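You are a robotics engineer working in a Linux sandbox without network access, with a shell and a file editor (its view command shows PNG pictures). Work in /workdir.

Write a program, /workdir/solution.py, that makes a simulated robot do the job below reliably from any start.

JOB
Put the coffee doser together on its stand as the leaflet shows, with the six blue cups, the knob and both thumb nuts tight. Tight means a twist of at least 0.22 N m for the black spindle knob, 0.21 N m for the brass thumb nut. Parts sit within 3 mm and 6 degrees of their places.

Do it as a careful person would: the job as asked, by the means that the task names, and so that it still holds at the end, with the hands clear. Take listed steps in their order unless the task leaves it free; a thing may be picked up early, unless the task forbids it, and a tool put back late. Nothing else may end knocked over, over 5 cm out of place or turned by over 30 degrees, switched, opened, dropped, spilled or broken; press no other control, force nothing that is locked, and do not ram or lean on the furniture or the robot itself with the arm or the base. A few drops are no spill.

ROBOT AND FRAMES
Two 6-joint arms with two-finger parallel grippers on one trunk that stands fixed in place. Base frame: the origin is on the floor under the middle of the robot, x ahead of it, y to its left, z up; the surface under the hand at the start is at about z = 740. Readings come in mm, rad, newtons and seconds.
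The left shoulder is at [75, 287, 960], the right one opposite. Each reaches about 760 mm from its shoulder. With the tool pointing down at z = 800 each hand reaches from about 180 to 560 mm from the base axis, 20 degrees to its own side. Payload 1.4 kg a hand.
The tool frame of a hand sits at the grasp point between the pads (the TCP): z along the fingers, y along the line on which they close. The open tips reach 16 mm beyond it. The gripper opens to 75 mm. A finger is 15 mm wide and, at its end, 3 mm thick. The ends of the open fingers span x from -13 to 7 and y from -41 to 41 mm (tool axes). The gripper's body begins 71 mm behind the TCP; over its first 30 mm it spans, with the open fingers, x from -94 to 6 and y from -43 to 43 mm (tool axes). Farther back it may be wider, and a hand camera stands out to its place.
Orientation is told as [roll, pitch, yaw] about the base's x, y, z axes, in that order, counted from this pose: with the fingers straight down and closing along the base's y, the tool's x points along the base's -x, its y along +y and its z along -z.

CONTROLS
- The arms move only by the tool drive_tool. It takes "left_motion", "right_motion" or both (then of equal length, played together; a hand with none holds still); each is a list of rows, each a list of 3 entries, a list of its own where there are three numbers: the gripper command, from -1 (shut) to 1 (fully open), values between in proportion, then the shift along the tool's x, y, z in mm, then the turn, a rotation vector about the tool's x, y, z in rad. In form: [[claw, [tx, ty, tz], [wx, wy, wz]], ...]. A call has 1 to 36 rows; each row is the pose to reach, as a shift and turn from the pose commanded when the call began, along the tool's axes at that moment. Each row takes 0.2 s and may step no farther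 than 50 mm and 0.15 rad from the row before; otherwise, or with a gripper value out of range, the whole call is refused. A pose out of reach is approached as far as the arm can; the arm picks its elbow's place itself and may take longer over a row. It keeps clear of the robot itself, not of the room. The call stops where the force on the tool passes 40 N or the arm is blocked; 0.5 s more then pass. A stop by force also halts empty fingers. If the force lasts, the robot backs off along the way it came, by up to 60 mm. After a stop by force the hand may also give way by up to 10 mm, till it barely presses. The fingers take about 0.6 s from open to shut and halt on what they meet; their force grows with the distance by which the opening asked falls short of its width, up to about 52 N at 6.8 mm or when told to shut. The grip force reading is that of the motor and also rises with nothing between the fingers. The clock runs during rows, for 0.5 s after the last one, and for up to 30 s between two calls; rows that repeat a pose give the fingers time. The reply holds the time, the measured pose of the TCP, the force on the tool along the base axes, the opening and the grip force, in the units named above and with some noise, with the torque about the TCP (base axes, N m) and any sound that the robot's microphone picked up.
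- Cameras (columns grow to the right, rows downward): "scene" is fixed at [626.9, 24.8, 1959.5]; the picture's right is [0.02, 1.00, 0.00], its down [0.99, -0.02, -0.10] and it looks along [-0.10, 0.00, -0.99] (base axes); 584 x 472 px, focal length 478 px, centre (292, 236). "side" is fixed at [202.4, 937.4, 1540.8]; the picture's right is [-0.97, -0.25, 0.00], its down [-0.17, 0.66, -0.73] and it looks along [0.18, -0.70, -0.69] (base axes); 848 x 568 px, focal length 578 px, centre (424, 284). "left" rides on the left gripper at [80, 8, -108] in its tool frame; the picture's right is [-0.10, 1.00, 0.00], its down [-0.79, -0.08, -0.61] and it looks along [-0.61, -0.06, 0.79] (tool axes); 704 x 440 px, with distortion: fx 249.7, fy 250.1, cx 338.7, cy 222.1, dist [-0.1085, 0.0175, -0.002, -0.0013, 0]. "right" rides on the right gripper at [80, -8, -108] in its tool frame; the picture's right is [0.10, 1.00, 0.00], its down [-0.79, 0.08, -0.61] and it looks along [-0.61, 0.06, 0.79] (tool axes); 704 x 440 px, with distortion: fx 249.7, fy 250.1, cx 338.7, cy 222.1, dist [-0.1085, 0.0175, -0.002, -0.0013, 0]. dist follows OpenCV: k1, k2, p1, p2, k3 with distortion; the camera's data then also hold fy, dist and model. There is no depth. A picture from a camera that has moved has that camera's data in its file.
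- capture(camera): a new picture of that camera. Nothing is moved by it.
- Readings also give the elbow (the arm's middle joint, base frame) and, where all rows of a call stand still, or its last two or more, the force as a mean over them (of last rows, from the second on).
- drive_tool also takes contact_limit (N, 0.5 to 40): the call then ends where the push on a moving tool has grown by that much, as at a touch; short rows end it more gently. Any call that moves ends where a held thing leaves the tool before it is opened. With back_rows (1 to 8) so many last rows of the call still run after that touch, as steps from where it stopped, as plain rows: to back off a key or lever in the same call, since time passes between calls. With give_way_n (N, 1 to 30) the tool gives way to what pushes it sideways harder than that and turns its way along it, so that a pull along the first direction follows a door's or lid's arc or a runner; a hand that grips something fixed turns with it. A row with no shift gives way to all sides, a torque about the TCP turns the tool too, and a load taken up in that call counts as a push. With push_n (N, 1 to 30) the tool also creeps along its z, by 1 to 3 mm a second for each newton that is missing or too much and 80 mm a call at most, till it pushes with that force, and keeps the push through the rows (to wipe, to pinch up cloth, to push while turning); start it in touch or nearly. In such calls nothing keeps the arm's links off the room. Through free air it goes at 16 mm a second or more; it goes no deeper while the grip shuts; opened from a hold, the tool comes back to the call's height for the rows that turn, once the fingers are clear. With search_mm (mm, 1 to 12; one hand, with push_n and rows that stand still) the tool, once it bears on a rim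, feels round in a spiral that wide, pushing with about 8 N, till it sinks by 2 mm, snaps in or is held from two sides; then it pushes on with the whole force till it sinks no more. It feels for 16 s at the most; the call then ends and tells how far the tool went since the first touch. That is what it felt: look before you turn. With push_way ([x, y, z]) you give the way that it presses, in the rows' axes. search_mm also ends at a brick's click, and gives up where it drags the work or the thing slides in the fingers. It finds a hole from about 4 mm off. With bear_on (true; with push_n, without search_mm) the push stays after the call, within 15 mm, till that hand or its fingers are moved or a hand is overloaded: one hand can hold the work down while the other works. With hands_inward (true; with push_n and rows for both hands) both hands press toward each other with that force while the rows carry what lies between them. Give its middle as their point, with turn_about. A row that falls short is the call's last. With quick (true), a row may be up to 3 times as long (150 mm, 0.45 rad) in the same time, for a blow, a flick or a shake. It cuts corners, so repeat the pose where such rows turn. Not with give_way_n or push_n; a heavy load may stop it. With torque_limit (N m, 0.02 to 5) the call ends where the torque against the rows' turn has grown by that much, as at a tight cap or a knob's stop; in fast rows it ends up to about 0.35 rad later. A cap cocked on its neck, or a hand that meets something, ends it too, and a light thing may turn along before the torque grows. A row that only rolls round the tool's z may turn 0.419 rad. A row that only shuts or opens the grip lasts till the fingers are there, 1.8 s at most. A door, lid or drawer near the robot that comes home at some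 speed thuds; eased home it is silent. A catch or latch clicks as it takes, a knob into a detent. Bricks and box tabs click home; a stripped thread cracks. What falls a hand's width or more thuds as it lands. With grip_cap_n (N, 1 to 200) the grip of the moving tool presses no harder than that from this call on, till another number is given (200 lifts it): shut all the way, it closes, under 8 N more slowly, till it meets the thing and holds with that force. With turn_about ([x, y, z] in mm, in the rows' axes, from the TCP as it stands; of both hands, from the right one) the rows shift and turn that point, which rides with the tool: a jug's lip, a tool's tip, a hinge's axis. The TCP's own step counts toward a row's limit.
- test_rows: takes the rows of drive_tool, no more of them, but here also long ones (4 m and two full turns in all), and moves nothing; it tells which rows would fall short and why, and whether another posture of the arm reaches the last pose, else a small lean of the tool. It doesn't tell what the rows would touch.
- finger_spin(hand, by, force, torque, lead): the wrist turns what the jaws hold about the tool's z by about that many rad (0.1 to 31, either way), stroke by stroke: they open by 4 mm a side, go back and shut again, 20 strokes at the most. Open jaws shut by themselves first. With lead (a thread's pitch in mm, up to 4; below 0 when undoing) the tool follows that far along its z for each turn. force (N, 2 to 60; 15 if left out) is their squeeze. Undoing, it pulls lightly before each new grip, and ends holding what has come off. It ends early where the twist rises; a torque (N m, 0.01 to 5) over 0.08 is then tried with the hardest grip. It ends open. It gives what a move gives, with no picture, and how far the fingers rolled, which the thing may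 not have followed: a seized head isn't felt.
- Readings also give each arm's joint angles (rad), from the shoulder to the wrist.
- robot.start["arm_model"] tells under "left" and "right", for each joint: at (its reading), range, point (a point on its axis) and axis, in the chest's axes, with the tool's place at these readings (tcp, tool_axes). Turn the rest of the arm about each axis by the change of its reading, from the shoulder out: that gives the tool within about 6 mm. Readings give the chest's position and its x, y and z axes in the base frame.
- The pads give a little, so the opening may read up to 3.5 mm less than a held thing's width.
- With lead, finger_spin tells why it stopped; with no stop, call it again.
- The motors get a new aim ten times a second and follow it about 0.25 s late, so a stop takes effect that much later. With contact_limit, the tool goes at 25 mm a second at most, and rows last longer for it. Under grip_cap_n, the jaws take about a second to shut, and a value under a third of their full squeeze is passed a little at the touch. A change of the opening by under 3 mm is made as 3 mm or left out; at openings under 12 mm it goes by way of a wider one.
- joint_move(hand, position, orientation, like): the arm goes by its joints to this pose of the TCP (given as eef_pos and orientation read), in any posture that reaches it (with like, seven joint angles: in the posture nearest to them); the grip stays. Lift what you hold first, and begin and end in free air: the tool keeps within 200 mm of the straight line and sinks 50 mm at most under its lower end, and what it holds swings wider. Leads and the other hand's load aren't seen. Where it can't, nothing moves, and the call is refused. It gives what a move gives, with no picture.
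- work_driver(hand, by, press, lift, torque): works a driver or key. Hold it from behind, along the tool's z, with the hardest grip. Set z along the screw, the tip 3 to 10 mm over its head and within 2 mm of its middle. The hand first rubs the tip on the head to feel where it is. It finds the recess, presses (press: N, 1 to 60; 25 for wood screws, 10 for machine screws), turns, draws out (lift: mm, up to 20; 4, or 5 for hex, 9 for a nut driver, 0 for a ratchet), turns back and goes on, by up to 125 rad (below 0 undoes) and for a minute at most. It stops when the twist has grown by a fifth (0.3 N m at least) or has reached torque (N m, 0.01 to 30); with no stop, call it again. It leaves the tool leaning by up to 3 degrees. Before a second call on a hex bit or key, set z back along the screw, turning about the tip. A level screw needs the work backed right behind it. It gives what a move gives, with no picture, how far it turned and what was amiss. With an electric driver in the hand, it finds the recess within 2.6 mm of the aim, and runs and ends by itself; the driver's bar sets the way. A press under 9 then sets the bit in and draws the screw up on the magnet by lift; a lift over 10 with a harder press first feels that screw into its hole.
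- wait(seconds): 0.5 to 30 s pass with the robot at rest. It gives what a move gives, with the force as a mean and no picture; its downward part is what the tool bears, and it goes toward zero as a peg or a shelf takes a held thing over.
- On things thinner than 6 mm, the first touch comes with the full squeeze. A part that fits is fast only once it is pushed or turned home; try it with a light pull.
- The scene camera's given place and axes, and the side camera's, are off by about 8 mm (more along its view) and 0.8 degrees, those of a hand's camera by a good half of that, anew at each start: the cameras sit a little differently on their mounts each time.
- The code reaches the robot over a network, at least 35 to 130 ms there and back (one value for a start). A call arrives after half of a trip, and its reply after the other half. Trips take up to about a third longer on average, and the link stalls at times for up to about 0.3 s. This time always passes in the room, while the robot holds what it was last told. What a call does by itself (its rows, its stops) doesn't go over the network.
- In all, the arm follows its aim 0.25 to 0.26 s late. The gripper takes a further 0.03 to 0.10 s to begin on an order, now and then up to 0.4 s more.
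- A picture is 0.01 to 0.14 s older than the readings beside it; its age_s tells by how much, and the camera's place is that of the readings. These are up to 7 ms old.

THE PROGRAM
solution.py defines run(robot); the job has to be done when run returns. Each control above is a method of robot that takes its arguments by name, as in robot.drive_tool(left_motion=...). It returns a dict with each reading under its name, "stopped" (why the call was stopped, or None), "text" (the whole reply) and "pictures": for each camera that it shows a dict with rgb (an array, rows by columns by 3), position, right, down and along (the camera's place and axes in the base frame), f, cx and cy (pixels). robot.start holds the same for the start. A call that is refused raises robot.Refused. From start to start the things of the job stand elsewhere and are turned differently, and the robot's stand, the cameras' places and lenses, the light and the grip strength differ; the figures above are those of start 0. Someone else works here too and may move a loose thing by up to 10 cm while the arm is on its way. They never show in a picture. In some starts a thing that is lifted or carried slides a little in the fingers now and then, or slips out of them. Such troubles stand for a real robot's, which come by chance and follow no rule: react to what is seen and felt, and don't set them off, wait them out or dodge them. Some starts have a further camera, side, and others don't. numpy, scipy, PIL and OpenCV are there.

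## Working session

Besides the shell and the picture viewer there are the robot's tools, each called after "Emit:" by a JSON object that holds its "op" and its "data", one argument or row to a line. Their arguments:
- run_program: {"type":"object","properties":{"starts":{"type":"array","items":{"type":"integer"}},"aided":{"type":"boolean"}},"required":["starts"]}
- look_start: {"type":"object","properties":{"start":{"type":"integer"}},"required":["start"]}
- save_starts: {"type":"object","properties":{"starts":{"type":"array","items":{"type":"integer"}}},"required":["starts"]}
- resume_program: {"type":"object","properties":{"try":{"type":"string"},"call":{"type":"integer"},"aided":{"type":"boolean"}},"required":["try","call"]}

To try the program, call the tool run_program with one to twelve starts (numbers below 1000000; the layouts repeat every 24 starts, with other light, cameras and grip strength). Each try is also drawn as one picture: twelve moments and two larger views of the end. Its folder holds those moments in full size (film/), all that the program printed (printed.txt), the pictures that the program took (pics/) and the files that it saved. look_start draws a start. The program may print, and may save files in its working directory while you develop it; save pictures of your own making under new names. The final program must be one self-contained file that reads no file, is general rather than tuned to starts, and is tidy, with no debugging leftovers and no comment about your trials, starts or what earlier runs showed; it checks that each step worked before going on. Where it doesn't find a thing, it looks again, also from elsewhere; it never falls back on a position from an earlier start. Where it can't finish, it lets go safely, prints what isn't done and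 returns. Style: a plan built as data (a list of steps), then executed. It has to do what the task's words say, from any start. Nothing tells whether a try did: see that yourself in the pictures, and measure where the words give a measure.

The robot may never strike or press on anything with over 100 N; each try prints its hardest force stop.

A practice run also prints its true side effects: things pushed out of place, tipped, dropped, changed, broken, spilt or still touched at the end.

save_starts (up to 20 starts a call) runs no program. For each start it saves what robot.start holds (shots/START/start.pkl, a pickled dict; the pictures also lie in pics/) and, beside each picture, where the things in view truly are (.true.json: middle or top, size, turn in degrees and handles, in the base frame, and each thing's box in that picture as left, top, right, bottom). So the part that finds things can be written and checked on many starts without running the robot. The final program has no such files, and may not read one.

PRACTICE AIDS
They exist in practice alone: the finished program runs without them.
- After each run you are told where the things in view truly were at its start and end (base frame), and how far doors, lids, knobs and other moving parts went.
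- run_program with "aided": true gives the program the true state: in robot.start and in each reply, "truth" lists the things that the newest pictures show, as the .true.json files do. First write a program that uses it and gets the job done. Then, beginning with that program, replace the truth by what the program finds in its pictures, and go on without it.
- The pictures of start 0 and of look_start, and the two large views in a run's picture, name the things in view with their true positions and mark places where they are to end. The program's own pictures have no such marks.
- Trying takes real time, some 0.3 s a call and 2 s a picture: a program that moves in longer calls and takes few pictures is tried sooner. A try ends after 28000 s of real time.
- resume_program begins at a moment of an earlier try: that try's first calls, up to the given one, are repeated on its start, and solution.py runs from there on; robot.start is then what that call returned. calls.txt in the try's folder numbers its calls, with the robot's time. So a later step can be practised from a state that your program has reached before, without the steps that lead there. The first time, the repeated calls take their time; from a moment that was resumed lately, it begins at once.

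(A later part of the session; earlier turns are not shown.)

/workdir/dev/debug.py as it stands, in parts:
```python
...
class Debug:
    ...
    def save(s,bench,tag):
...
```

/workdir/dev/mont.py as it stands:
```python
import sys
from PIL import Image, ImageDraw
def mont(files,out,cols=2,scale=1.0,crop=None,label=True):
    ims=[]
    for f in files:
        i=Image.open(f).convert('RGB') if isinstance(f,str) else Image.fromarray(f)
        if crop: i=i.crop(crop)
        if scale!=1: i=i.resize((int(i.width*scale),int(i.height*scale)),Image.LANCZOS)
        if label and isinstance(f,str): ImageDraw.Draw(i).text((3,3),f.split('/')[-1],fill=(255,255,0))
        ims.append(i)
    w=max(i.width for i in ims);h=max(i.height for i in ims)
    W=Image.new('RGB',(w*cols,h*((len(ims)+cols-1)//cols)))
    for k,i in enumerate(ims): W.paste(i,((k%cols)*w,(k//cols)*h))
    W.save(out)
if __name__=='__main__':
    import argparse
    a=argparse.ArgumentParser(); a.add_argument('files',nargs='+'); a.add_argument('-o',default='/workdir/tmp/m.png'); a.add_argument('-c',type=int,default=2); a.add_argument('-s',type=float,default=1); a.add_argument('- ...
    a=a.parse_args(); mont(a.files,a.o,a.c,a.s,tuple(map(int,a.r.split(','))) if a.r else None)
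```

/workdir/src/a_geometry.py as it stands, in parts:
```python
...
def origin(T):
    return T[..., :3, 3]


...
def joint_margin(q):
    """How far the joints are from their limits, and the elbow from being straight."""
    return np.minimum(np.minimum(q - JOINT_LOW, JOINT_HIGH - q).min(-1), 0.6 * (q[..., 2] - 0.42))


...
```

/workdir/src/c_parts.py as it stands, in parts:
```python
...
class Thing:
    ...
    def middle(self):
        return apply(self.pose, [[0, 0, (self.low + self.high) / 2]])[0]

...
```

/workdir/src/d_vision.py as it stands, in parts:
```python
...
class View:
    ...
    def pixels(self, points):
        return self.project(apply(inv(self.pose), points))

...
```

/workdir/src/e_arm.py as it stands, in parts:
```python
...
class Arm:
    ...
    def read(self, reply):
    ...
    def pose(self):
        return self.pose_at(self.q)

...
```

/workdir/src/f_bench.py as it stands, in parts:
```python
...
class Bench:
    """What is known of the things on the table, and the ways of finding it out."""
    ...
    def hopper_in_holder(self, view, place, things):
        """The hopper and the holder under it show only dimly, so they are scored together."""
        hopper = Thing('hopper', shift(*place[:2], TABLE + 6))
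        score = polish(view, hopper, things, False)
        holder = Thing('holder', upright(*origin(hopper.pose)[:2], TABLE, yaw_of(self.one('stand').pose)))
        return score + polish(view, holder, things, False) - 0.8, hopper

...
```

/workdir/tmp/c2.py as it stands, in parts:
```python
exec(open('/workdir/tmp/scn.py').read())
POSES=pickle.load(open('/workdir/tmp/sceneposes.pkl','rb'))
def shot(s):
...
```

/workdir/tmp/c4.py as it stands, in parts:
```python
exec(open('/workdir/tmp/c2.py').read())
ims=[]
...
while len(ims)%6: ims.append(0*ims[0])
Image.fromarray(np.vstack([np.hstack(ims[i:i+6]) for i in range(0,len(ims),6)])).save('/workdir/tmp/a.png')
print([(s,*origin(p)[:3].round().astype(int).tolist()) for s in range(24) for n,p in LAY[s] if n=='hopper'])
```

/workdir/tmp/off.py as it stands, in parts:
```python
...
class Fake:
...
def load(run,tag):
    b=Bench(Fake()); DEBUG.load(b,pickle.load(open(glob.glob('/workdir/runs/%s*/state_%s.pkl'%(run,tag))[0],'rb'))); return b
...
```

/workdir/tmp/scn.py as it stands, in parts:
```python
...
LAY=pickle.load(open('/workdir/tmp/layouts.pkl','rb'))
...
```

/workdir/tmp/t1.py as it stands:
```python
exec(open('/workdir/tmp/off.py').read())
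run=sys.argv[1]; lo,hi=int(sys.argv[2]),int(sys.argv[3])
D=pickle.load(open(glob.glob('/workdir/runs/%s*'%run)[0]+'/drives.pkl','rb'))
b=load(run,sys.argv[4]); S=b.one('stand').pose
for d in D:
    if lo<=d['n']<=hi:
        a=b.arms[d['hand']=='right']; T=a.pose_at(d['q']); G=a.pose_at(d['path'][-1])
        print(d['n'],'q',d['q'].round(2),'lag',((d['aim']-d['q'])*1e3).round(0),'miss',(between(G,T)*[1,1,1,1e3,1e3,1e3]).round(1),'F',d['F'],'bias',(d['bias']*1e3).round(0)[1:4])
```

```bash
cd /workdir; cut -c1-130 $(ls -d runs/*_start0 | tail -1)/printed.txt | grep -v look
```

```text
** stroke left cost 7.2 lean 30 [ 60. -70.] t 0
   height 0.0 seen [-0.  -0.  -0.3] [ 1.1  0.8  0.5 -6.5 -2.3  0. ]
--- lean 44 ff 0 deeper 0
   height 0.0 seen [0.1 0.1 0. ] [ 0.3  2.   1.   1.4 -6.  -0. ]
start truth [162.0, 119.0] hand -56.7 Mz 0.03 lag [-12.  27. -38.  45. -42. -63.] gap 39.8 mis [0.3 2.  0.9]
   height 0.0 seen [ 0.   0.  -0.1] [ 0.4  1.7 -1.1 -1.6  4.   0. ]
shut truth [162.0] hand 0.6 Mz 0.12 lag [  1. -20.  22. -20. -38. -48.] gap 26.5 mis [ 1.8  0.9 -1.9]
   truth [161.0] hand -0.6 Mz 0.23 lag [-16. -23.  19. -17. -54. -57.] gap 26.5 mis [ 1.8  1.2 -1.6]
   truth [159.0] hand -3.3 Mz 0.16 lag [-15. -23.  20. -16. -53. -62.] gap 26.5 mis [ 2.   1.1 -1.8]
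   truth [156.0] hand -5.9 Mz 0.25 lag [-17. -24.  22. -19. -60. -70.] gap 26.5 mis [ 2.1  0.8 -1.8]
   truth [154.0] hand -8.8 Mz 0.33 lag [-17. -22.  16. -10. -59. -72.] gap 26.5 mis [ 2.1  0.6 -1.9]
   truth [151.0] hand -11.5 Mz 0.32 lag [-18. -20.  11.  -3. -62. -77.] gap 26.5 mis [ 2.2  0.7 -1.8]
   truth [150.0] hand -14.2 Mz 0.42 lag [-18. -20.  15.   1. -64. -83.] gap 26.5 mis [ 2.   0.6 -1.7]
   truth [150.0] hand -17.3 Mz 0.35 lag [-18. -18.  10.   4. -61. -82.] gap 26.9 mis [ 1.7  0.4 -1.6]
   truth [149.0, 119.0] hand -20.7 Mz 0.37 lag [-17. -14.  -0.  23. -56. -76.] gap 26.9 mis [ 1.1  0.3 -2. ]
   truth [149.0, 119.0] hand -24.0 Mz 0.23 lag [-16. -14. -15.  23. -52. -70.] gap 26.9 mis [ 1.5  0.4 -1.7]
   truth [149.0, 119.0] hand -27.1 Mz 0.25 lag [-17. -13. -16.  26. -55. -68.] gap 26.5 mis [ 1.8  0.1 -1.6]
   truth [149.0, 119.0] hand -30.2 Mz 0.23 lag [-18. -11. -20.  31. -55. -67.] gap 26.5 mis [ 1.6 -0.2 -1.2]
   truth [149.0, 119.0] hand -33.0 Mz 0.29 lag [-18.  13. -24.  40. -56. -71.] gap 26.1 mis [ 2.3 -0.2 -1.8]
   truth [149.0, 119.0] hand -35.7 Mz 0.28 lag [-18.  14. -21.  38. -57. -77.] gap 26.1 mis [ 2.6 -0.4 -1.7]
   truth [148.0, 119.0] hand -38.3 Mz 0.41 lag [-20.  15. -25.  45. -63. -85.] gap 26.1 mis [ 2.9 -0.4 -1.9]
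   truth [147.0, 119.0] hand -41.0 Mz 0.49 lag [-20.  16. -27.  50. -64. -93.] gap 26.1 mis [ 3.2 -0.7 -1.8]
   truth [145.0, 119.0] hand -43.8 Mz 0.46 lag [-21.  16. -24.  45. -65. -96.] gap 26.1 mis [ 3.  -0.7 -1.6]
   truth [144.0, 119.0] hand -46.8 Mz 0.43 lag [-20.  21. -36.  58. -63. -99.] gap 26.5 mis [ 2.5 -0.6 -1.8]
   truth [144.0, 119.0] hand -50.1 Mz 0.4 lag [-18.  19. -28.  44. -57. -94.] gap 26.5 mis [ 2.  -0.6 -2. ]
   truth [144.0, 119.0] hand -53.1 Mz 0.39 lag [-18.  26. -43.  62. -57. -96.] gap 26.9 mis [ 1.6 -0.4 -1.9]
   truth [144.0, 119.0] hand -56.6 Mz 0.28 lag [-15.  25. -40.  56. -47. -87.] gap 26.9 mis [ 1.3 -0.1 -1.7]
open truth [144.0, 119.0] hand -55.8 Mz -0.06 lag [-10.  16. -11.  15. -24. -39.] gap 39.8 mis [ 2.3 -0.  -2. ]
--- lean 44 ff 1 deeper 0
   height 0.0 seen [ 0.   0.  -0.1] [  0.6   1.8  -2.2  -1.5 -12.8  -0. ]
start truth [144.0, 119.0] hand -57.8 Mz 0.08 lag [-11.  26. -42.  54. -39. -55.] gap 39.8 mis [ 0.6  1.8 -2.2]
loosened truth [179.0] hand -18.5 Mz -0.09 lag [ -7.  -2. -13.  26. -27. -31.] gap 26.9 mis [ 0.8 -2.  -1.8]
   height 0.0 seen [ 0.   0.1 -0.1] [-1.2  1.1 -2.1  1.8 12.   0. ]
shut truth [179.0] hand 0.7 Mz -0.06 lag [ -7.   3.  11. -12. -14. -54.] gap 26.5 mis [ 0.7 -1.4 -0.8]
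   truth [178.0] hand -1.9 Mz 0.08 lag [-13. -25.  31. -29. -47. -48.] gap 26.5 mis [ 1.4  0.6 -1. ]
   truth [174.0] hand -5.7 Mz 0.11 lag [-10. -22.  23. -18. -59. -61.] gap 26.5 mis [ 1.2 -0.9 -0.9]
   truth [172.0] hand -9.0 Mz 0.1 lag [-11. -21.  21. -15. -63. -65.] gap 26.5 mis [ 1.3 -2.2 -0.9]
   truth [170.0] hand -12.0 Mz 0.14 lag [-11. -20.  18. -10. -64. -65.] gap 26.1 mis [ 1.3 -1.9 -0.9]
   truth [167.0] hand -14.9 Mz 0.19 lag [-10. -20.  17.  -7. -64. -65.] gap 26.1 mis [ 1.6 -1.1 -0.9]
   truth [164.0] hand -17.8 Mz 0.19 lag [-12. -17.  10.   1. -68. -67.] gap 26.1 mis [ 1.5 -1.5 -0.8]
   truth [162.0, 119.0] hand -21.1 Mz 0.2 lag [ -8. -18.  13.  13. -59. -63.] gap 26.1 mis [ 1.5 -1.  -1. ]
   truth [160.0, 119.0] hand -23.4 Mz 0.26 lag [-11. -18.  13.  13. -68. -74.] gap 26.1 mis [ 1.6 -1.5 -0.8]
   truth [157.0, 119.0] hand -26.5 Mz 0.27 lag [-11. -17.   5.  19. -70. -72.] gap 26.1 mis [ 1.9 -1.2 -0.8]
   truth [155.0, 119.0] hand -29.0 Mz 0.35 lag [-12. -16.  -8.  22. -75. -79.] gap 26.1 mis [ 2.1 -1.1 -0.6]
   truth [152.0, 119.0] hand -31.9 Mz 0.37 lag [-12. -13. -12.  27. -76. -81.] gap 26.1 mis [ 2.  -1.  -0.5]
   truth [152.0, 119.0] hand -35.1 Mz 0.34 lag [-12.   8. -17.  36. -73. -78.] gap 26.1 mis [ 2.2 -1.3 -0.8]
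   truth [150.0, 119.0] hand -37.8 Mz 0.41 lag [-11.  17. -27.  49. -73. -85.] gap 26.1 mis [ 2.  -0.9 -0.7]
   truth [148.0, 119.0] hand -40.4 Mz 0.41 lag [-13.  13. -15.  33. -80. -90.] gap 26.1 mis [ 2.2 -1.  -0.9]
   truth [146.0, 119.0] hand -43.2 Mz 0.45 lag [-12.  16. -23.  44. -77. -96.] gap 26.1 mis [ 2.  -1.  -0.7]
   truth [145.0, 119.0] hand -46.0 Mz 0.44 lag [ -13.   18.  -26.   47.  -78. -101.] gap 26.5 mis [ 1.9 -1.3 -0.7]
   truth [145.0, 119.0] hand -49.2 Mz 0.57 lag [-10.  18. -25.  46. -72. -98.] gap 26.5 mis [ 2.  -0.9 -0.7]
   truth [145.0, 119.0] hand -52.6 Mz 0.33 lag [-11.  19. -27.  44. -68. -92.] gap 26.9 mis [ 1.3 -1.2 -0.8]
   truth [145.0, 119.0] hand -56.1 Mz 0.38 lag [ -6.  20. -33.  52. -54. -85.] gap 26.9 mis [ 1.1 -0.8 -1. ]
   truth [145.0, 119.0] hand -58.8 Mz 0.23 lag [ -8.  26. -42.  61. -60. -90.] gap 26.9 mis [ 0.9 -0.8 -0.7]
open truth [145.0, 119.0] hand -58.5 Mz -0.04 lag [ -9.  16. -13.  17. -29. -41.] gap 39.8 mis [ 0.8 -0.4 -1. ]
--- lean 30 ff 1 deeper 0
   height 0.0 seen [-0.   0.1 -0. ] [ -0.9   0.2  -2.1  -6.7 -10.7  -0. ]
start truth [145.0] hand -58.6 Mz 0.03 lag [  5.  26. -39.  41. -16. -59.] gap 39.8 mis [-0.9  0.2 -2.1]
loosened truth [176.0, 119.0] hand -19.4 Mz -0.11 lag [  3.  -5.  -5.  16. -15. -25.] gap 26.5 mis [ 1.5  0.7 -1.8]
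   height 0.0 seen [-0.  -0.1 -0.1] [-1.   0.3 -2.1 -0.7 10.   0. ]
shut truth [176.0, 119.0] hand 0.3 Mz -0.05 lag [  4. -19.  22.   1. -19. -52.] gap 26.5 mis [ 0.   0.3 -1.6]
   truth [174.0, 119.0] hand -2.1 Mz 0.08 lag [-11. -21.  21. -21. -40. -58.] gap 26.5 mis [ 0.2  0.2 -1.8]
   truth [170.0, 119.0] hand -6.5 Mz 0.18 lag [ -7. -22.  23. -22. -47. -73.] gap 26.5 mis [ 0.1 -1.5 -1.8]
   truth [167.0, 119.0] hand -9.7 Mz 0.15 lag [ -7. -17.  12. -12. -46. -68.] gap 26.5 mis [-0.2 -1.2 -1.8]
   truth [167.0, 119.0] hand -12.9 Mz 0.14 lag [ -5. -22.  22. -18. -43. -65.] gap 26.5 mis [ 0.7 -1.  -1.7]
   truth [166.0, 119.0] hand -15.6 Mz 0.19 lag [ -7. -16.   9.  -3. -48. -71.] gap 26.1 mis [ 0.9 -1.5 -1.9]
   truth [164.0, 119.0] hand -18.1 Mz 0.23 lag [ -8. -18.  13.   0. -51. -79.] gap 26.1 mis [ 0.9 -1.6 -2. ]
   truth [161.0, 119.0] hand -21.5 Mz 0.19 lag [ -7. -16.   8.   6. -48. -71.] gap 26.1 mis [ 1.2 -1.1 -1.9]
   truth [159.0, 119.0] hand -24.3 Mz 0.25 lag [ -5. -17.   4.  13. -46. -74.] gap 26.1 mis [ 1.3 -0.5 -1.8]
   truth [157.0, 119.0] hand -26.8 Mz 0.33 lag [ -8. -17.  -1.  13. -52. -84.] gap 26.1 mis [ 1.3 -1.4 -1.8]
   truth [154.0, 119.0] hand -29.8 Mz 0.31 lag [ -6. -16.  -7.  15. -50. -83.] gap 26.1 mis [ 1.5 -0.8 -1.9]
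   truth [153.0, 119.0] hand -32.4 Mz 0.32 lag [ -8. -15. -10.  20. -54. -91.] gap 26.1 mis [ 1.9 -1.4 -1.7]
   truth [151.0, 119.0] hand -35.2 Mz 0.42 lag [ -8. -13. -15.  25. -57. -95.] gap 26.1 mis [ 1.8 -1.1 -1.7]
   truth [149.0, 119.0] hand -37.7 Mz 0.46 lag [  -7.   12.  -22.   34.  -57. -103.] gap 26.1 mis [ 2.1 -1.  -2.3]
   truth [147.0, 119.0] hand -40.6 Mz 0.55 lag [  -8.   13.  -17.   30.  -57. -105.] gap 26.1 mis [ 2.1 -1.5 -2.3]
   truth [146.0, 119.0] hand -43.3 Mz 0.49 lag [  -7.   17.  -25.   40.  -56. -112.] gap 26.1 mis [ 2.2 -1.4 -2.3]
   truth [145.0, 119.0] hand -46.4 Mz 0.61 lag [  -7.   19.  -29.   44.  -55. -109.] gap 26.5 mis [ 2.3 -1.2 -2.3]
   truth [144.0, 119.0] hand -49.8 Mz 0.51 lag [  -7.   19.  -29.   42.  -53. -104.] gap 26.5 mis [ 1.8 -1.4 -2.4]
   truth [144.0, 119.0] hand -52.9 Mz 0.41 lag [  -6.   20.  -31.   39.  -48. -101.] gap 26.9 mis [ 1.1 -1.2 -2.4]
   truth [144.0, 119.0] hand -56.2 Mz 0.35 lag [ -6.  23. -37.  45. -46. -96.] gap 26.9 mis [ 0.9 -1.4 -2.6]
   truth [144.0] hand -59.7 Mz 0.27 lag [ -5.  24. -37.  42. -42. -87.] gap 26.9 mis [ 0.5 -1.3 -2.4]
open truth [144.0] hand -59.4 Mz -0.02 lag [ -8.  14.  -6.   7. -34. -45.] gap 39.8 mis [ 1.2 -0.2 -2.5]
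--- lean 52 ff 1 deeper 0
   height 0.0 seen [ 0.  -0.  -0.3] [ -0.6   0.   -1.8   2.9 -11.2  -0. ]
start truth [144.0, 119.0] hand -59.0 Mz 0.0 lag [-13.  -3. -17.  28. -47. -44.] gap 39.8 mis [-0.6  0.  -1.8]
loosened truth [162.0, 119.0] hand -20.5 Mz -0.19 lag [ -7.  -9.  -4.  27. -24. -11.] gap 26.1 mis [ 3.7 -2.3 -0.9]
   height 0.0 seen [ 0.1 -0.2 -0.2] [-0.5 -1.  -1.8 14.1 20.4  0. ]
shut truth [162.0] hand 0.9 Mz 0.01 lag [ -9. -19.  26. -17. -43. -38.] gap 26.5 mis [-0.5 -0.2 -1.6]
   truth [159.0] hand -1.6 Mz 0.2 lag [-19. -22.  20. -23. -70. -60.] gap 26.5 mis [-0.1  1.9 -1.6]
   truth [155.0] hand -5.9 Mz 0.28 lag [-12. -19.  14. -16. -80. -70.] gap 26.5 mis [-0.4  0.1 -1.9]
   truth [153.0] hand -8.2 Mz 0.34 lag [-15. -20.  12. -11. -92. -79.] gap 26.5 mis [-0.2  0.4 -2. ]
   truth [150.0] hand -11.3 Mz 0.35 lag [-17. -20.  12. -10. -91. -80.] gap 26.5 mis [-0.  -0.7 -2.1]
   truth [150.0] hand -13.9 Mz 0.37 lag [-15. -20.  11.  -4. -92. -87.] gap 26.9 mis [ 0.6  0.1 -1.7]
   truth [150.0] hand -17.7 Mz 0.3 lag [-13. -19.   6.   5. -82. -76.] gap 26.9 mis [ 1.1 -0.4 -1.4]
   truth [149.0, 119.0] hand -20.9 Mz 0.33 lag [-14. -20.  11.  16. -82. -73.] gap 26.9 mis [ 1.5 -1.  -1.4]
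   truth [149.0, 119.0] hand -23.9 Mz 0.28 lag [-14. -19.   6.  22. -82. -74.] gap 26.9 mis [ 1.2 -1.2 -1.4]
   truth [149.0, 119.0] hand -27.3 Mz 0.18 lag [-13. -20.  -8.  22. -78. -66.] gap 26.5 mis [ 1.7 -0.9 -1.2]
   truth [149.0, 119.0] hand -30.3 Mz 0.23 lag [-14. -18. -11.  27. -78. -64.] gap 26.5 mis [ 1.7 -1.  -1. ]
   truth [149.0, 119.0] hand -32.7 Mz 0.27 lag [-15. -16. -16.  34. -88. -71.] gap 26.1 mis [ 1.8 -0.4 -0.7]
   truth [149.0, 119.0] hand -35.8 Mz 0.26 lag [-15.  -8. -23.  45. -87. -70.] gap 26.1 mis [ 1.6 -0.3 -0.9]
   truth [149.0, 119.0] hand -38.3 Mz 0.36 lag [-13.  12. -23.  43. -86. -83.] gap 26.5 mis [ 1.5 -0.1 -1.1]
   truth [148.0, 119.0] hand -40.7 Mz 0.37 lag [-14.  14. -26.  44. -89. -94.] gap 26.5 mis [ 0.9 -0.1 -1. ]
   truth [146.0, 119.0] hand -43.6 Mz 0.49 lag [-14.  14. -27.  46. -89. -98.] gap 26.5 mis [ 1.  -0.1 -1.2]
   truth [145.0, 119.0] hand -46.4 Mz 0.43 lag [ -13.   17.  -35.   56.  -90. -101.] gap 26.5 mis [ 0.6  0.3 -1.4]
   truth [145.0, 119.0] hand -49.8 Mz 0.38 lag [-11.  18. -34.  51. -81. -98.] gap 26.9 mis [ 0.1  0.2 -1.2]
   truth [144.0, 119.0] hand -53.1 Mz 0.26 lag [-10.  18. -37.  58. -77. -93.] gap 26.9 mis [ 0.3  0.  -1.4]
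   truth [144.0, 119.0] hand -56.2 Mz 0.25 lag [-11.  21. -45.  70. -75. -90.] gap 26.9 mis [ 0.6 -0.3 -1.1]
   truth [144.0, 119.0] hand -59.4 Mz 0.23 lag [-11.  22. -49.  79. -71. -89.] gap 26.9 mis [ 0.9 -0.9 -1.2]
open truth [144.0, 119.0] hand -59.2 Mz 0.05 lag [-12.  16. -27.  41. -40. -55.] gap 39.8 mis [ 1.  -0.4 -2.2]
--- lean 44 ff 1 deeper 3
   height 0.0 seen [ 0.  -0.  -0.1] [ -1.    0.6  -0.6  -6.  -21.1  -0. ]
start truth [144.0, 119.0] hand -59.6 Mz 0.02 lag [  3.  26. -42.  50. -21. -56.] gap 39.8 mis [-1.   0.6 -0.6]
loosened truth [162.0, 119.0] hand -20.7 Mz -0.18 lag [ -6.   0. -11.  20. -19. -17.] gap 26.1 mis [ 1. -2. -0.]
   height 0.0 seen [-0.   0.1 -0.2] [-1.1  0.5 -2.   5.3 15.6  0. ]
shut truth [162.0, 119.0] hand 0.6 Mz -0.03 lag [ -7.  -0.  17. -23. -25. -46.] gap 26.5 mis [ 0.7 -1.7 -1.2]
   truth [159.0] hand -2.2 Mz 0.23 lag [-16. -21.  19. -18. -55. -61.] gap 26.5 mis [ 1.1  0.5 -1.2]
   truth [156.0] hand -6.0 Mz 0.3 lag [-10. -20.  19. -17. -71. -80.] gap 26.5 mis [ 1.1 -0.4 -1. ]
   truth [153.0] hand -9.0 Mz 0.34 lag [-11. -22.  22. -21. -71. -80.] gap 26.5 mis [ 1.3 -0.7 -1.1]
   truth [150.0] hand -11.6 Mz 0.38 lag [-11. -19.  15. -11. -76. -85.] gap 26.5 mis [ 1.5 -0.2 -1. ]
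   truth [149.0] hand -14.9 Mz 0.4 lag [-10. -19.  15.  -9. -71. -82.] gap 26.5 mis [ 1.7 -0.5 -0.9]
   truth [149.0, 119.0] hand -18.0 Mz 0.4 lag [ -9. -22.  22. -15. -68. -81.] gap 26.5 mis [ 2.4 -0.7 -0.9]
   truth [149.0, 119.0] hand -20.9 Mz 0.35 lag [-11. -19.  13.  -4. -71. -83.] gap 26.9 mis [ 2.  -1.3 -1. ]
   truth [148.0, 119.0] hand -24.2 Mz 0.26 lag [-11. -19.  13.  11. -69. -80.] gap 26.9 mis [ 1.9 -1.5 -1.1]
   truth [148.0, 119.0] hand -27.5 Mz 0.23 lag [-12. -19.  13.  11. -66. -76.] gap 26.5 mis [ 1.9 -2.1 -1. ]
   truth [148.0, 119.0] hand -31.0 Mz 0.21 lag [ -9. -14.   2.  22. -57. -67.] gap 26.5 mis [ 1.1 -1.6 -0.9]
   truth [148.0, 119.0] hand -34.0 Mz 0.14 lag [-11.  -9. -17.  24. -62. -66.] gap 26.1 mis [ 0.9 -1.6 -0.8]
   truth [148.0, 119.0] hand -36.7 Mz 0.3 lag [-10.  13. -15.  20. -65. -69.] gap 26.1 mis [ 0.5 -1.  -1.3]
   truth [148.0, 119.0] hand -38.6 Mz 0.39 lag [-12.  15. -20.  28. -78. -87.] gap 26.1 mis [ 0.6 -0.8 -1.1]
   truth [147.0, 119.0] hand -41.1 Mz 0.42 lag [-13.  19. -30.  40. -82. -95.] gap 26.1 mis [ 0.5 -0.7 -1.1]
   truth [145.0, 119.0] hand -43.9 Mz 0.49 lag [-13.  19. -27.  37. -83. -98.] gap 26.1 mis [ 0.6 -0.3 -1. ]
   truth [145.0, 119.0] hand -47.2 Mz 0.43 lag [-11.  17. -25.  34. -75. -97.] gap 26.5 mis [ 0.7 -0.7 -1. ]
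   truth [144.0, 119.0] hand -50.5 Mz 0.4 lag [-10.  20. -33.  44. -70. -91.] gap 26.5 mis [ 0.5 -0.3 -1.2]
   truth [144.0, 119.0] hand -53.5 Mz 0.34 lag [ -8.  20. -32.  41. -65. -92.] gap 26.9 mis [ 0.2 -0.3 -1.2]
   truth [144.0, 119.0] hand -56.6 Mz 0.31 lag [ -8.  24. -40.  48. -65. -90.] gap 26.9 mis [-0.3 -0.2 -1.4]
   truth [144.0] hand -59.9 Mz 0.26 lag [ -7.  26. -44.  51. -59. -85.] gap 26.9 mis [-0.8 -0.2 -1.4]
open truth [144.0] hand -59.8 Mz 0.02 lag [-10.  17. -21.  24. -38. -52.] gap 39.8 mis [-0.6  0.7 -2.1]
--- lean 23 ff 1 deeper 0
   height 0.0 seen [-0.   0.  -0.2] [  0.9   0.9   0.3 -18.2 -19.6   0. ]
start truth [144.0] hand -59.9 Mz 0.01 lag [  8.  30. -40.  39.  -7. -49.] gap 39.8 mis [0.9 0.9 0.3]
loosened truth [162.0, 119.0] hand -20.7 Mz -0.22 lag [  5.  -5.   1.  17.  -7. -13.] gap 26.1 mis [4.1 0.4 0.3]
   height 0.0 seen [-0.  -0.1 -0.2] [-1.  -0.1 -1.8 -5.3 13.6  0. ]
shut truth [162.0, 119.0] hand -0.1 Mz 0.06 lag [  4. -18.   2.  -6. -21. -48.] gap 26.5 mis [-0.1 -0.4  1.2]
   truth [161.0, 119.0] hand -1.9 Mz 0.23 lag [ -7. -14.  17. -22. -39. -72.] gap 26.5 mis [-0.4 -1.2  0.6]
   truth [156.0, 119.0] hand -6.1 Mz 0.33 lag [ -7. -14.  17. -19. -44. -89.] gap 26.5 mis [-0.2 -1.5  0.7]
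   truth [154.0, 119.0] hand -8.9 Mz 0.4 lag [ -7. -18.  26. -27. -46. -93.] gap 26.5 mis [-0.2 -1.6  0.7]
   truth [151.0, 119.0] hand -11.6 Mz 0.43 lag [ -8. -13.  16. -19. -50. -98.] gap 26.5 mis [-0.2 -1.4  0.6]
   truth [150.0, 119.0] hand -14.5 Mz 0.45 lag [  -8.  -12.   12.  -14.  -51. -100.] gap 26.5 mis [ 0.1 -1.6  0.7]
   truth [150.0, 119.0] hand -17.8 Mz 0.41 lag [ -6. -10.  10. -10. -47. -95.] gap 26.9 mis [ 0.7 -1.2  0.8]
   truth [150.0, 119.0] hand -21.1 Mz 0.35 lag [ -6. -12.  11. -10. -44. -89.] gap 26.9 mis [ 1.  -1.2  0.5]
   truth [150.0, 119.0] hand -24.8 Mz 0.27 lag [ -4.  -7.   2.  -1. -38. -77.] gap 26.5 mis [ 1.  -1.   0.5]
   truth [149.0, 119.0] hand -28.0 Mz 0.22 lag [ -5.  15. -12.  13. -39. -72.] gap 26.5 mis [ 1.  -0.8  0.4]
   truth [149.0, 119.0] hand -31.5 Mz 0.13 lag [ -5.  19. -15.  16. -37. -64.] gap 26.1 mis [ 1.  -1.1  0.3]
   truth [149.0, 119.0] hand -33.7 Mz 0.28 lag [ -5.  19. -16.  19. -41. -78.] gap 26.1 mis [ 1.5 -0.9  0.1]
   truth [149.0, 119.0] hand -36.1 Mz 0.34 lag [ -7.  20. -19.  24. -47. -89.] gap 26.1 mis [ 2.  -1.2  0.2]
   truth [149.0, 119.0] hand -38.4 Mz 0.48 lag [  -5.   23.  -26.   32.  -45. -100.] gap 26.1 mis [ 2.1 -1.1  0.1]
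   truth [147.0, 119.0] hand -41.1 Mz 0.51 lag [  -5.   25.  -29.   35.  -45. -107.] gap 26.1 mis [ 2.1 -1.3  0.2]
   truth [146.0, 119.0] hand -43.8 Mz 0.57 lag [  -5.   27.  -33.   39.  -44. -112.] gap 26.1 mis [ 2.1 -1.4  0.1]
   truth [145.0, 119.0] hand -47.1 Mz 0.51 lag [  -6.   25.  -30.   37.  -42. -108.] gap 26.5 mis [ 2.  -2.  -0.1]
   truth [145.0, 119.0] hand -50.3 Mz 0.41 lag [  -5.   23.  -26.   32.  -39. -103.] gap 26.5 mis [ 2.  -1.7 -0.2]
   truth [144.0, 119.0] hand -53.5 Mz 0.43 lag [  -4.   28.  -34.   37.  -37. -100.] gap 26.9 mis [ 1.5 -1.4  0.1]
   truth [144.0, 119.0] hand -56.9 Mz 0.35 lag [ -3.  31. -40.  40. -33. -91.] gap 26.9 mis [ 1.2 -1.3 -0.1]
   truth [144.0] hand -60.5 Mz 0.22 lag [ -4.  26. -32.  33. -32. -84.] gap 26.5 mis [ 1.4 -2.1 -0.1]
open truth [144.0] hand -60.5 Mz 0.01 lag [ -6.  17. -19.  15. -27. -48.] gap 39.8 mis [ 1.2 -1.9 -1.9]
```

```bash
cd /workdir; sed -n 569,576p runs/023_start0/calls.txt; python3 tmp/t1.py 023_start0 566 576 s15; head -8 runs/027_start0/printed.txt | cut -c1-200; cat > tmp/x.py <<'EOF'
exec(open('/workdir/tmp/off.py').read())
D=pickle.load(open('/workdir/runs/027_start0/drives.pkl','rb'))
for d in D[:3]:
    print(d['n'],d['start'],d['q'],d['aim'],len(d['path'])); 
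print(D[0]['path'][::4]); print(joint_margin(D[0]['path']).min())
EOF
python3 tmp/x.py
```

```text
569 1633.5 s drive_tool
570 1633.7 s capture
571 1645.9 s drive_tool
572 1652.7 s drive_tool
573 1652.9 s capture
574 1654.6 s drive_tool
575 1656.2 s drive_tool
576 1658.0 s drive_tool
566 q [0.17 1.   0.77 1.24 2.03 1.17] lag [ 7.  3.  9. -9. 16.  4.] miss [ 0.9 -1.2  0.1 -3.1  2.3 -1. ] F [-5.6   1.4  -0.8  -0.07 -0.03 -0.02] bias [ 1. -4. -4.]
568 q [-0.01  0.97  0.83  1.19  1.05 -1.18] lag [ -4.  16.   1.  -3.   3. -17.] miss [-0.   1.1  0.9 -5.2  3.   8.5] F [-8.6  -1.6  -0.7   0.06 -0.18  0.06] bias [-3.  2. -8.]
569 q [0.17 0.99 0.79 1.22 2.04 1.17] lag [ 8. 10. -6.  3. 11.  4.] miss [ 1.   0.6 -0.2  1.5 -3.7  1.5] F [-2.    1.   -0.4  -0.03 -0.02 -0.03] bias [-3.  2. -8.]
572 q [0.17 0.98 0.8  1.21 2.04 1.17] lag [  9.  14. -14.  10.   9.   6.] miss [ 0.7  1.4  0.3  2.5 -4.7  0.9] F [-5.7   1.4  -1.8  -0.06  0.   -0.03] bias [-3.  2. -7.]
575 q [0.17 0.97 0.83 1.19 2.04 1.13] lag [  8. -22.  23. -27. -18. -25.] miss [ 0.6  1.6  0.8  7.6 -2.9 16. ] F [ 4.7  -0.5   0.2   0.05  0.09  0.16] bias [-2. -1. -5.]
576 q [0.17 0.95 0.87 1.15 2.03 1.09] lag [  1. -23.  24. -30. -21. -33.] miss [ 0.4  1.1  0.6  8.5 -3.8 22. ] F [ 5.4  -1.6   1.5   0.05 -0.04  0.2 ] bias [-2. -1. -5.]
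** stroke left cost 7.2 lean 30 [ 60. -70.] t 0
   look#574 l d [-0.1  0.1 -0.4] [ 0.2 -1.4  1.8] sta0.54 dis0.71 bri0.66 cup0.74 cup0.72 cup0.62 kno0.34 nut0.66 spa0.73
   height 0.0 seen [-0.  -0.  -0.3] [ 1.1  0.8  0.5 -6.5 -2.3  0. ]
--- lean 44 ff 0 deeper 0
   look#578 l d [-0.7 -0.2  0.1] [1.1 0.3 2.5] sta0.62 pla0.75 dis0.68 rot0.64 bri0.63 cup0.59 cup0.68 cup0.76 cup0.74 kno0.68 nut0.67 spa0.84
   height 0.0 seen [0.1 0.1 0. ] [ 0.3  2.   1.   1.4 -6.  -0. ]
start truth [162.0, 119.0] hand -56.7 Mz 0.03 lag [-12.  27. -38.  45. -42. -63.] gap 39.8 mis [0.3 2.  0.9]
   look#581 l d [-0.8  0.1  0.3] [-2.1  3.  -0.6] sta0.72 dis0.64 bri0.71 cup0.66 cup0.76 kno0.49 nut0.67 spa0.84 pla0.80
577 [0.17 1.02 0.74 1.27 2.04 1.21] [-0.03  0.61  1.59  0.33  1.11 -0.53] [-0.04  0.64  1.55  0.38  1.07 -0.59] 69
580 [-0.03  0.61  1.59  0.33  1.11 -0.53] [0.17 0.6  1.61 0.3  1.94 0.42] [0.18 0.61 1.62 0.28 1.91 0.38] 10
588 [0.18 0.6  1.62 0.27 1.93 0.38] [0.17 0.59 1.64 0.25 1.91 0.36] [0.15 0.57 1.66 0.23 1.85 0.31] 1
[[ 0.17  0.99  0.79  1.22  2.04  1.18]
 [ 0.17  0.91  0.95  1.07  2.02  1.06]
 [ 0.16  0.84  1.08  0.93  1.99  0.93]
 [ 0.16  0.78  1.2   0.8   1.95  0.8 ]
 [ 0.15  0.73  1.3   0.68  1.9   0.66]
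 [ 0.13  0.68  1.4   0.56  1.83  0.51]
 [ 0.12  0.65  1.47  0.46  1.75  0.36]
 [ 0.1   0.62  1.54  0.39  1.65  0.21]
 [ 0.07  0.6   1.58  0.33  1.55  0.07]
 [ 0.05  0.59  1.6   0.3   1.44 -0.06]
 [ 0.03  0.59  1.61  0.29  1.35 -0.19]
 [ 0.01  0.6   1.61  0.3   1.26 -0.3 ]
 [-0.    0.6   1.6   0.31  1.2  -0.39]
 [-0.01  0.61  1.58  0.33  1.15 -0.46]
 [-0.02  0.62  1.57  0.35  1.11 -0.52]
 [-0.03  0.62  1.56  0.36  1.09 -0.55]
 [-0.03  0.63  1.56  0.37  1.08 -0.57]
 [-0.03  0.63  1.56  0.38  1.07 -0.58]]
0.22034036026759224
```

```bash
cd /workdir; cat tmp/scn.py; cat > tmp/c5.py <<'EOF'
exec(open('/workdir/tmp/c2.py').read())
ims=[]
for s in POSES:
    v,th,free=shot(s); h=[t for t in th if t.name=='hopper'][0]
    if h not in free or (h.pose[2,3]<743 and s>6): continue
    uv=v.pixels(h.middle()[None])[0]; im=cv2.getRectSubPix(v.rgb,(60,60),tuple(map(float,uv))); im=cv2.resize((255*(im/255)**.7).astype(np.uint8),(180,180),interpolation=cv2.INTER_CUBIC)
    b=Bench(Fake(s)); b.things=[t for t in th if t.name not in('hopper','holder')]
    sc=b.hopper_in_holder(v,origin(h.pose),b.things)[0]
    cv2.putText(im,'%d %.2f'%(s,sc),(2,12),0,.45,(255,0,0)); ims.append(im)
while len(ims)%7: ims.append(0*ims[0])
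Image.fromarray(np.vstack([np.hstack(ims[i:i+7]) for i in range(0,len(ims),7)])).save('/workdir/tmp/a.png')
EOF
python3 tmp/c5.py
```

```text
exec(open('/workdir/tmp/off.py').read())
import io,contextlib
LAY=pickle.load(open('/workdir/tmp/layouts.pkl','rb'))
def scenes(parked=True,shots=True):
    if parked:
      for d in sorted(glob.glob('/workdir/runs/019_*')+glob.glob('/workdir/runs/0[3-9]?_*')):
        s=int(d.split('start')[1]); f=sorted(glob.glob(d+'/pics/*_scene.png'))
        if len(f)<2: continue
        f=f[1]; j=json.load(open(f[:-4]+'.json')); v=View({**j,'rgb':np.array(Image.open(f).convert('RGB'))}); v.table_colour=v.measure_table(); yield s,v
    if shots:
      for s in range(44):
        v=View(pickle.load(open(f'/workdir/shots/{s}/start.pkl','rb'))['pictures']['scene']); v.table_colour=v.measure_table(); yield s,v
def aligned(s,v):
    th=[Thing(n,p) for n,p in LAY[s%24]]
    use=[t for t in th if t.name not in('leaflet','holder','hopper')]
    piv=shift(500,0,740)
    for k in range(2): v.pose=inv(lock_on(v,use,piv,spread(15/(1+k),15/(1+k),10,.005,.005,.012)))@v.pose
    adjust(v,use,{},spread(10,10,10,.01,.01,.01))
    return th
```

View /workdir/tmp/a.png

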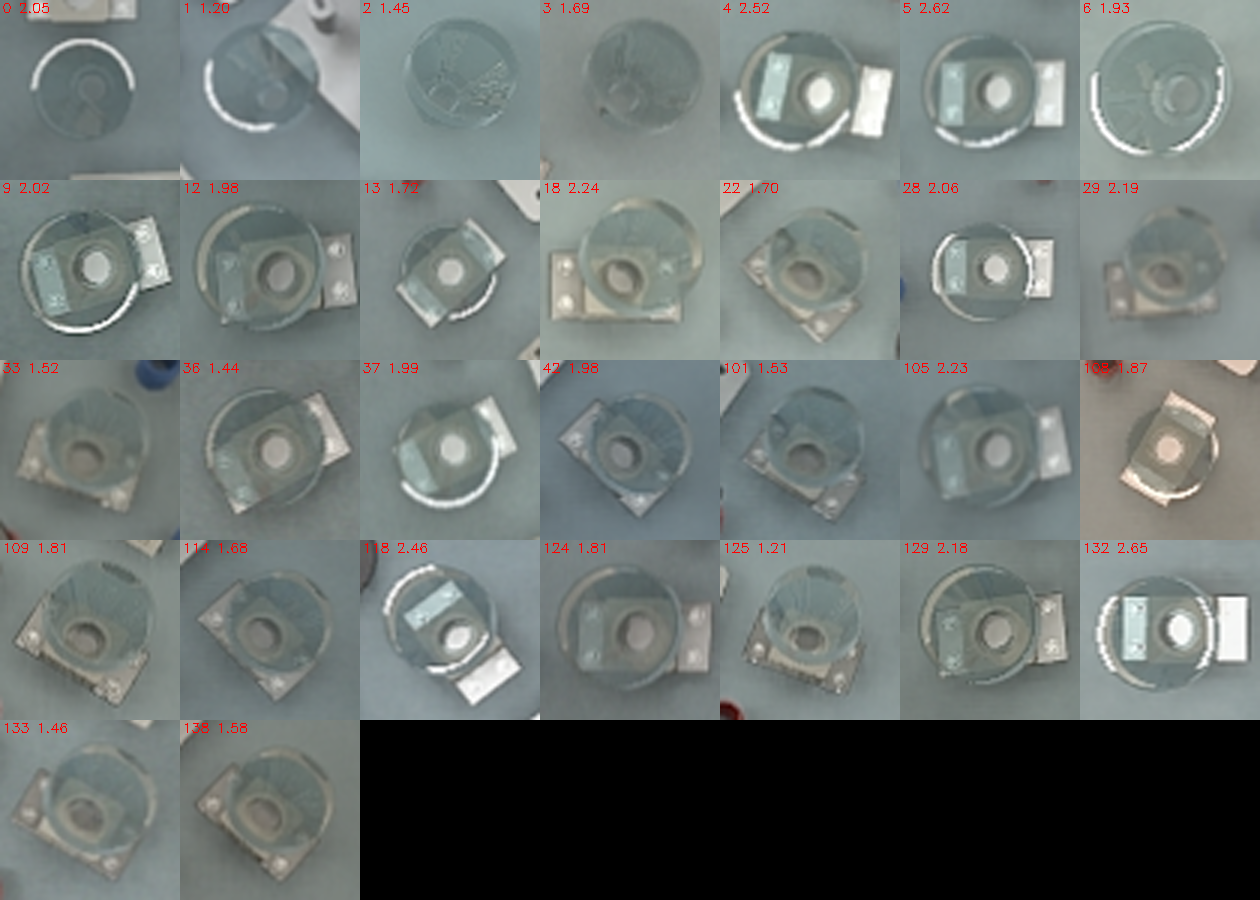

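```bash
cd /workdir; cat dev/lib.py; cat > tmp/x.py <<'EOF'
exec(open('/workdir/tmp/scn.py').read())
from PIL import ImageDraw
ims=[]
for s in (14,18,22):
    print(s,[(n,*origin(p)[:2].round().astype(int).tolist()) for n,p in LAY[s]])
    im=Image.open(f'/workdir/shots/{s}/pics/'+sorted(os.listdir(f'/workdir/shots/{s}/pics'))[0].replace('left','scene').replace('.json','.png')) if 0 else Image.fromarray(pickle.load(open(f'/workdir/shots/{s}/start.pkl','rb'))['pictures']['scene']['rgb'])
    ims.append(np.array(im.resize((640,520))))
Image.fromarray(np.hstack(ims)).save('/workdir/tmp/a.png')
EOF
python3 tmp/x.py
```

```text
import glob,sys,pickle,json,time
sys.path.insert(0,'/workdir/dev')
for _f in sorted(glob.glob('/workdir/src/*.py')): exec(compile(open(_f).read(),_f,'exec'))
from mont import mont
np.set_printoptions(precision=2,suppress=True,linewidth=190)
NAMES={'white wear plate':'plate','cup rotor':'rotor','blue dosing cup':'cup','gold top disc':'disc','black spacer':'spacer','hopper bridge':'bridge','clear hopper':'hopper','hopper lid':'lid','black spindle knob':'knob','brass thumb nut':'nut'}
def truth(s):
    seen={}
    for f in glob.glob(f'/workdir/shots/{s%24}/pics/*.true.json'):
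        for t in json.load(open(f))['things']: seen[(t['name'],tuple(t['centre']))]=t
    return [(NAMES[n],np.array(c),t['yaw']) for (n,c),t in seen.items()]
def draw(view,things,scale=1.5,crop=None,label=False,gamma=0.7):
    im=(255*(view.rgb/255.)**gamma).astype(np.uint8)
    im=cv2.resize(im,None,fx=scale,fy=scale,interpolation=cv2.INTER_CUBIC)
    for t in things:
        P,_=visible_edges(view,t,things)
        if not len(P): continue
        uv=np.round((view.pixels(apply(t.pose,P))+.5)*scale-.5).astype(int)
        col=(255,0,255) if t.state=='held' else (255,255,0)
        for u,v in uv: im[v:v+(2 if scale>=2.5 else 1),u:u+2]=col
        if label: cv2.putText(im,t.name,tuple(int(a) for a in uv.max(0)),0,.4,(255,0,0))
    if crop: im=im[int(crop[1]*scale):int(crop[3]*scale),int(crop[0]*scale):int(crop[2]*scale)]
    return np.ascontiguousarray(im)
14 [('stand', 517, 155), ('leaflet', 723, 135), ('holder', 577, -134), ('red cup', 486, -95), ('red cup', 360, -158), ('nut', 657, 41), ('plate', 573, 405), ('rotor', 358, 402), ('cup', 659, -61), ('cup', 379, 36), ('cup', 276, -248), ('cup', 302, -28), ('cup', 418, -186), ('cup', 762, -161), ('disc', 479, 596), ('spacer', 346, -222), ('spacer', 645, 142), ('bridge', 483, -38), ('hopper', 425, -283), ('lid', 640, -304), ('knob', 330, 237), ('nut', 374, 152)]
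18 [('stand', 568, 55), ('leaflet', 770, 20), ('holder', 629, -235), ('red cup', 536, -195), ('nut', 442, 11), ('plate', 631, 321), ('rotor', 427, 256), ('cup', 420, -406), ('cup', 487, -319), ('cup', 372, -21), ('cup', 570, -407), ('cup', 349, -286), ('cup', 412, -118), ('disc', 529, 462), ('spacer', 403, 128), ('spacer', 441, 74), ('bridge', 588, -125), ('hopper', 628, -235), ('lid', 784, -313), ('knob', 702, 78), ('nut', 310, -21)]
22 [('stand', 569, 155), ('leaflet', 766, 188), ('holder', 556, 377), ('red cup', 537, -95), ('red cup', 408, -159), ('nut', 418, 184), ('plate', 608, 400), ('rotor', 423, 370), ('cup', 440, 62), ('cup', 503, -290), ('cup', 427, -275), ('cup', 765, -142), ('cup', 500, -203), ('cup', 342, -46), ('disc', 503, 562), ('spacer', 408, -105), ('spacer', 325, -131), ('bridge', 562, -24), ('hopper', 628, -135), ('lid', 672, -258), ('knob', 380, 86), ('nut', 367, 167)]
```

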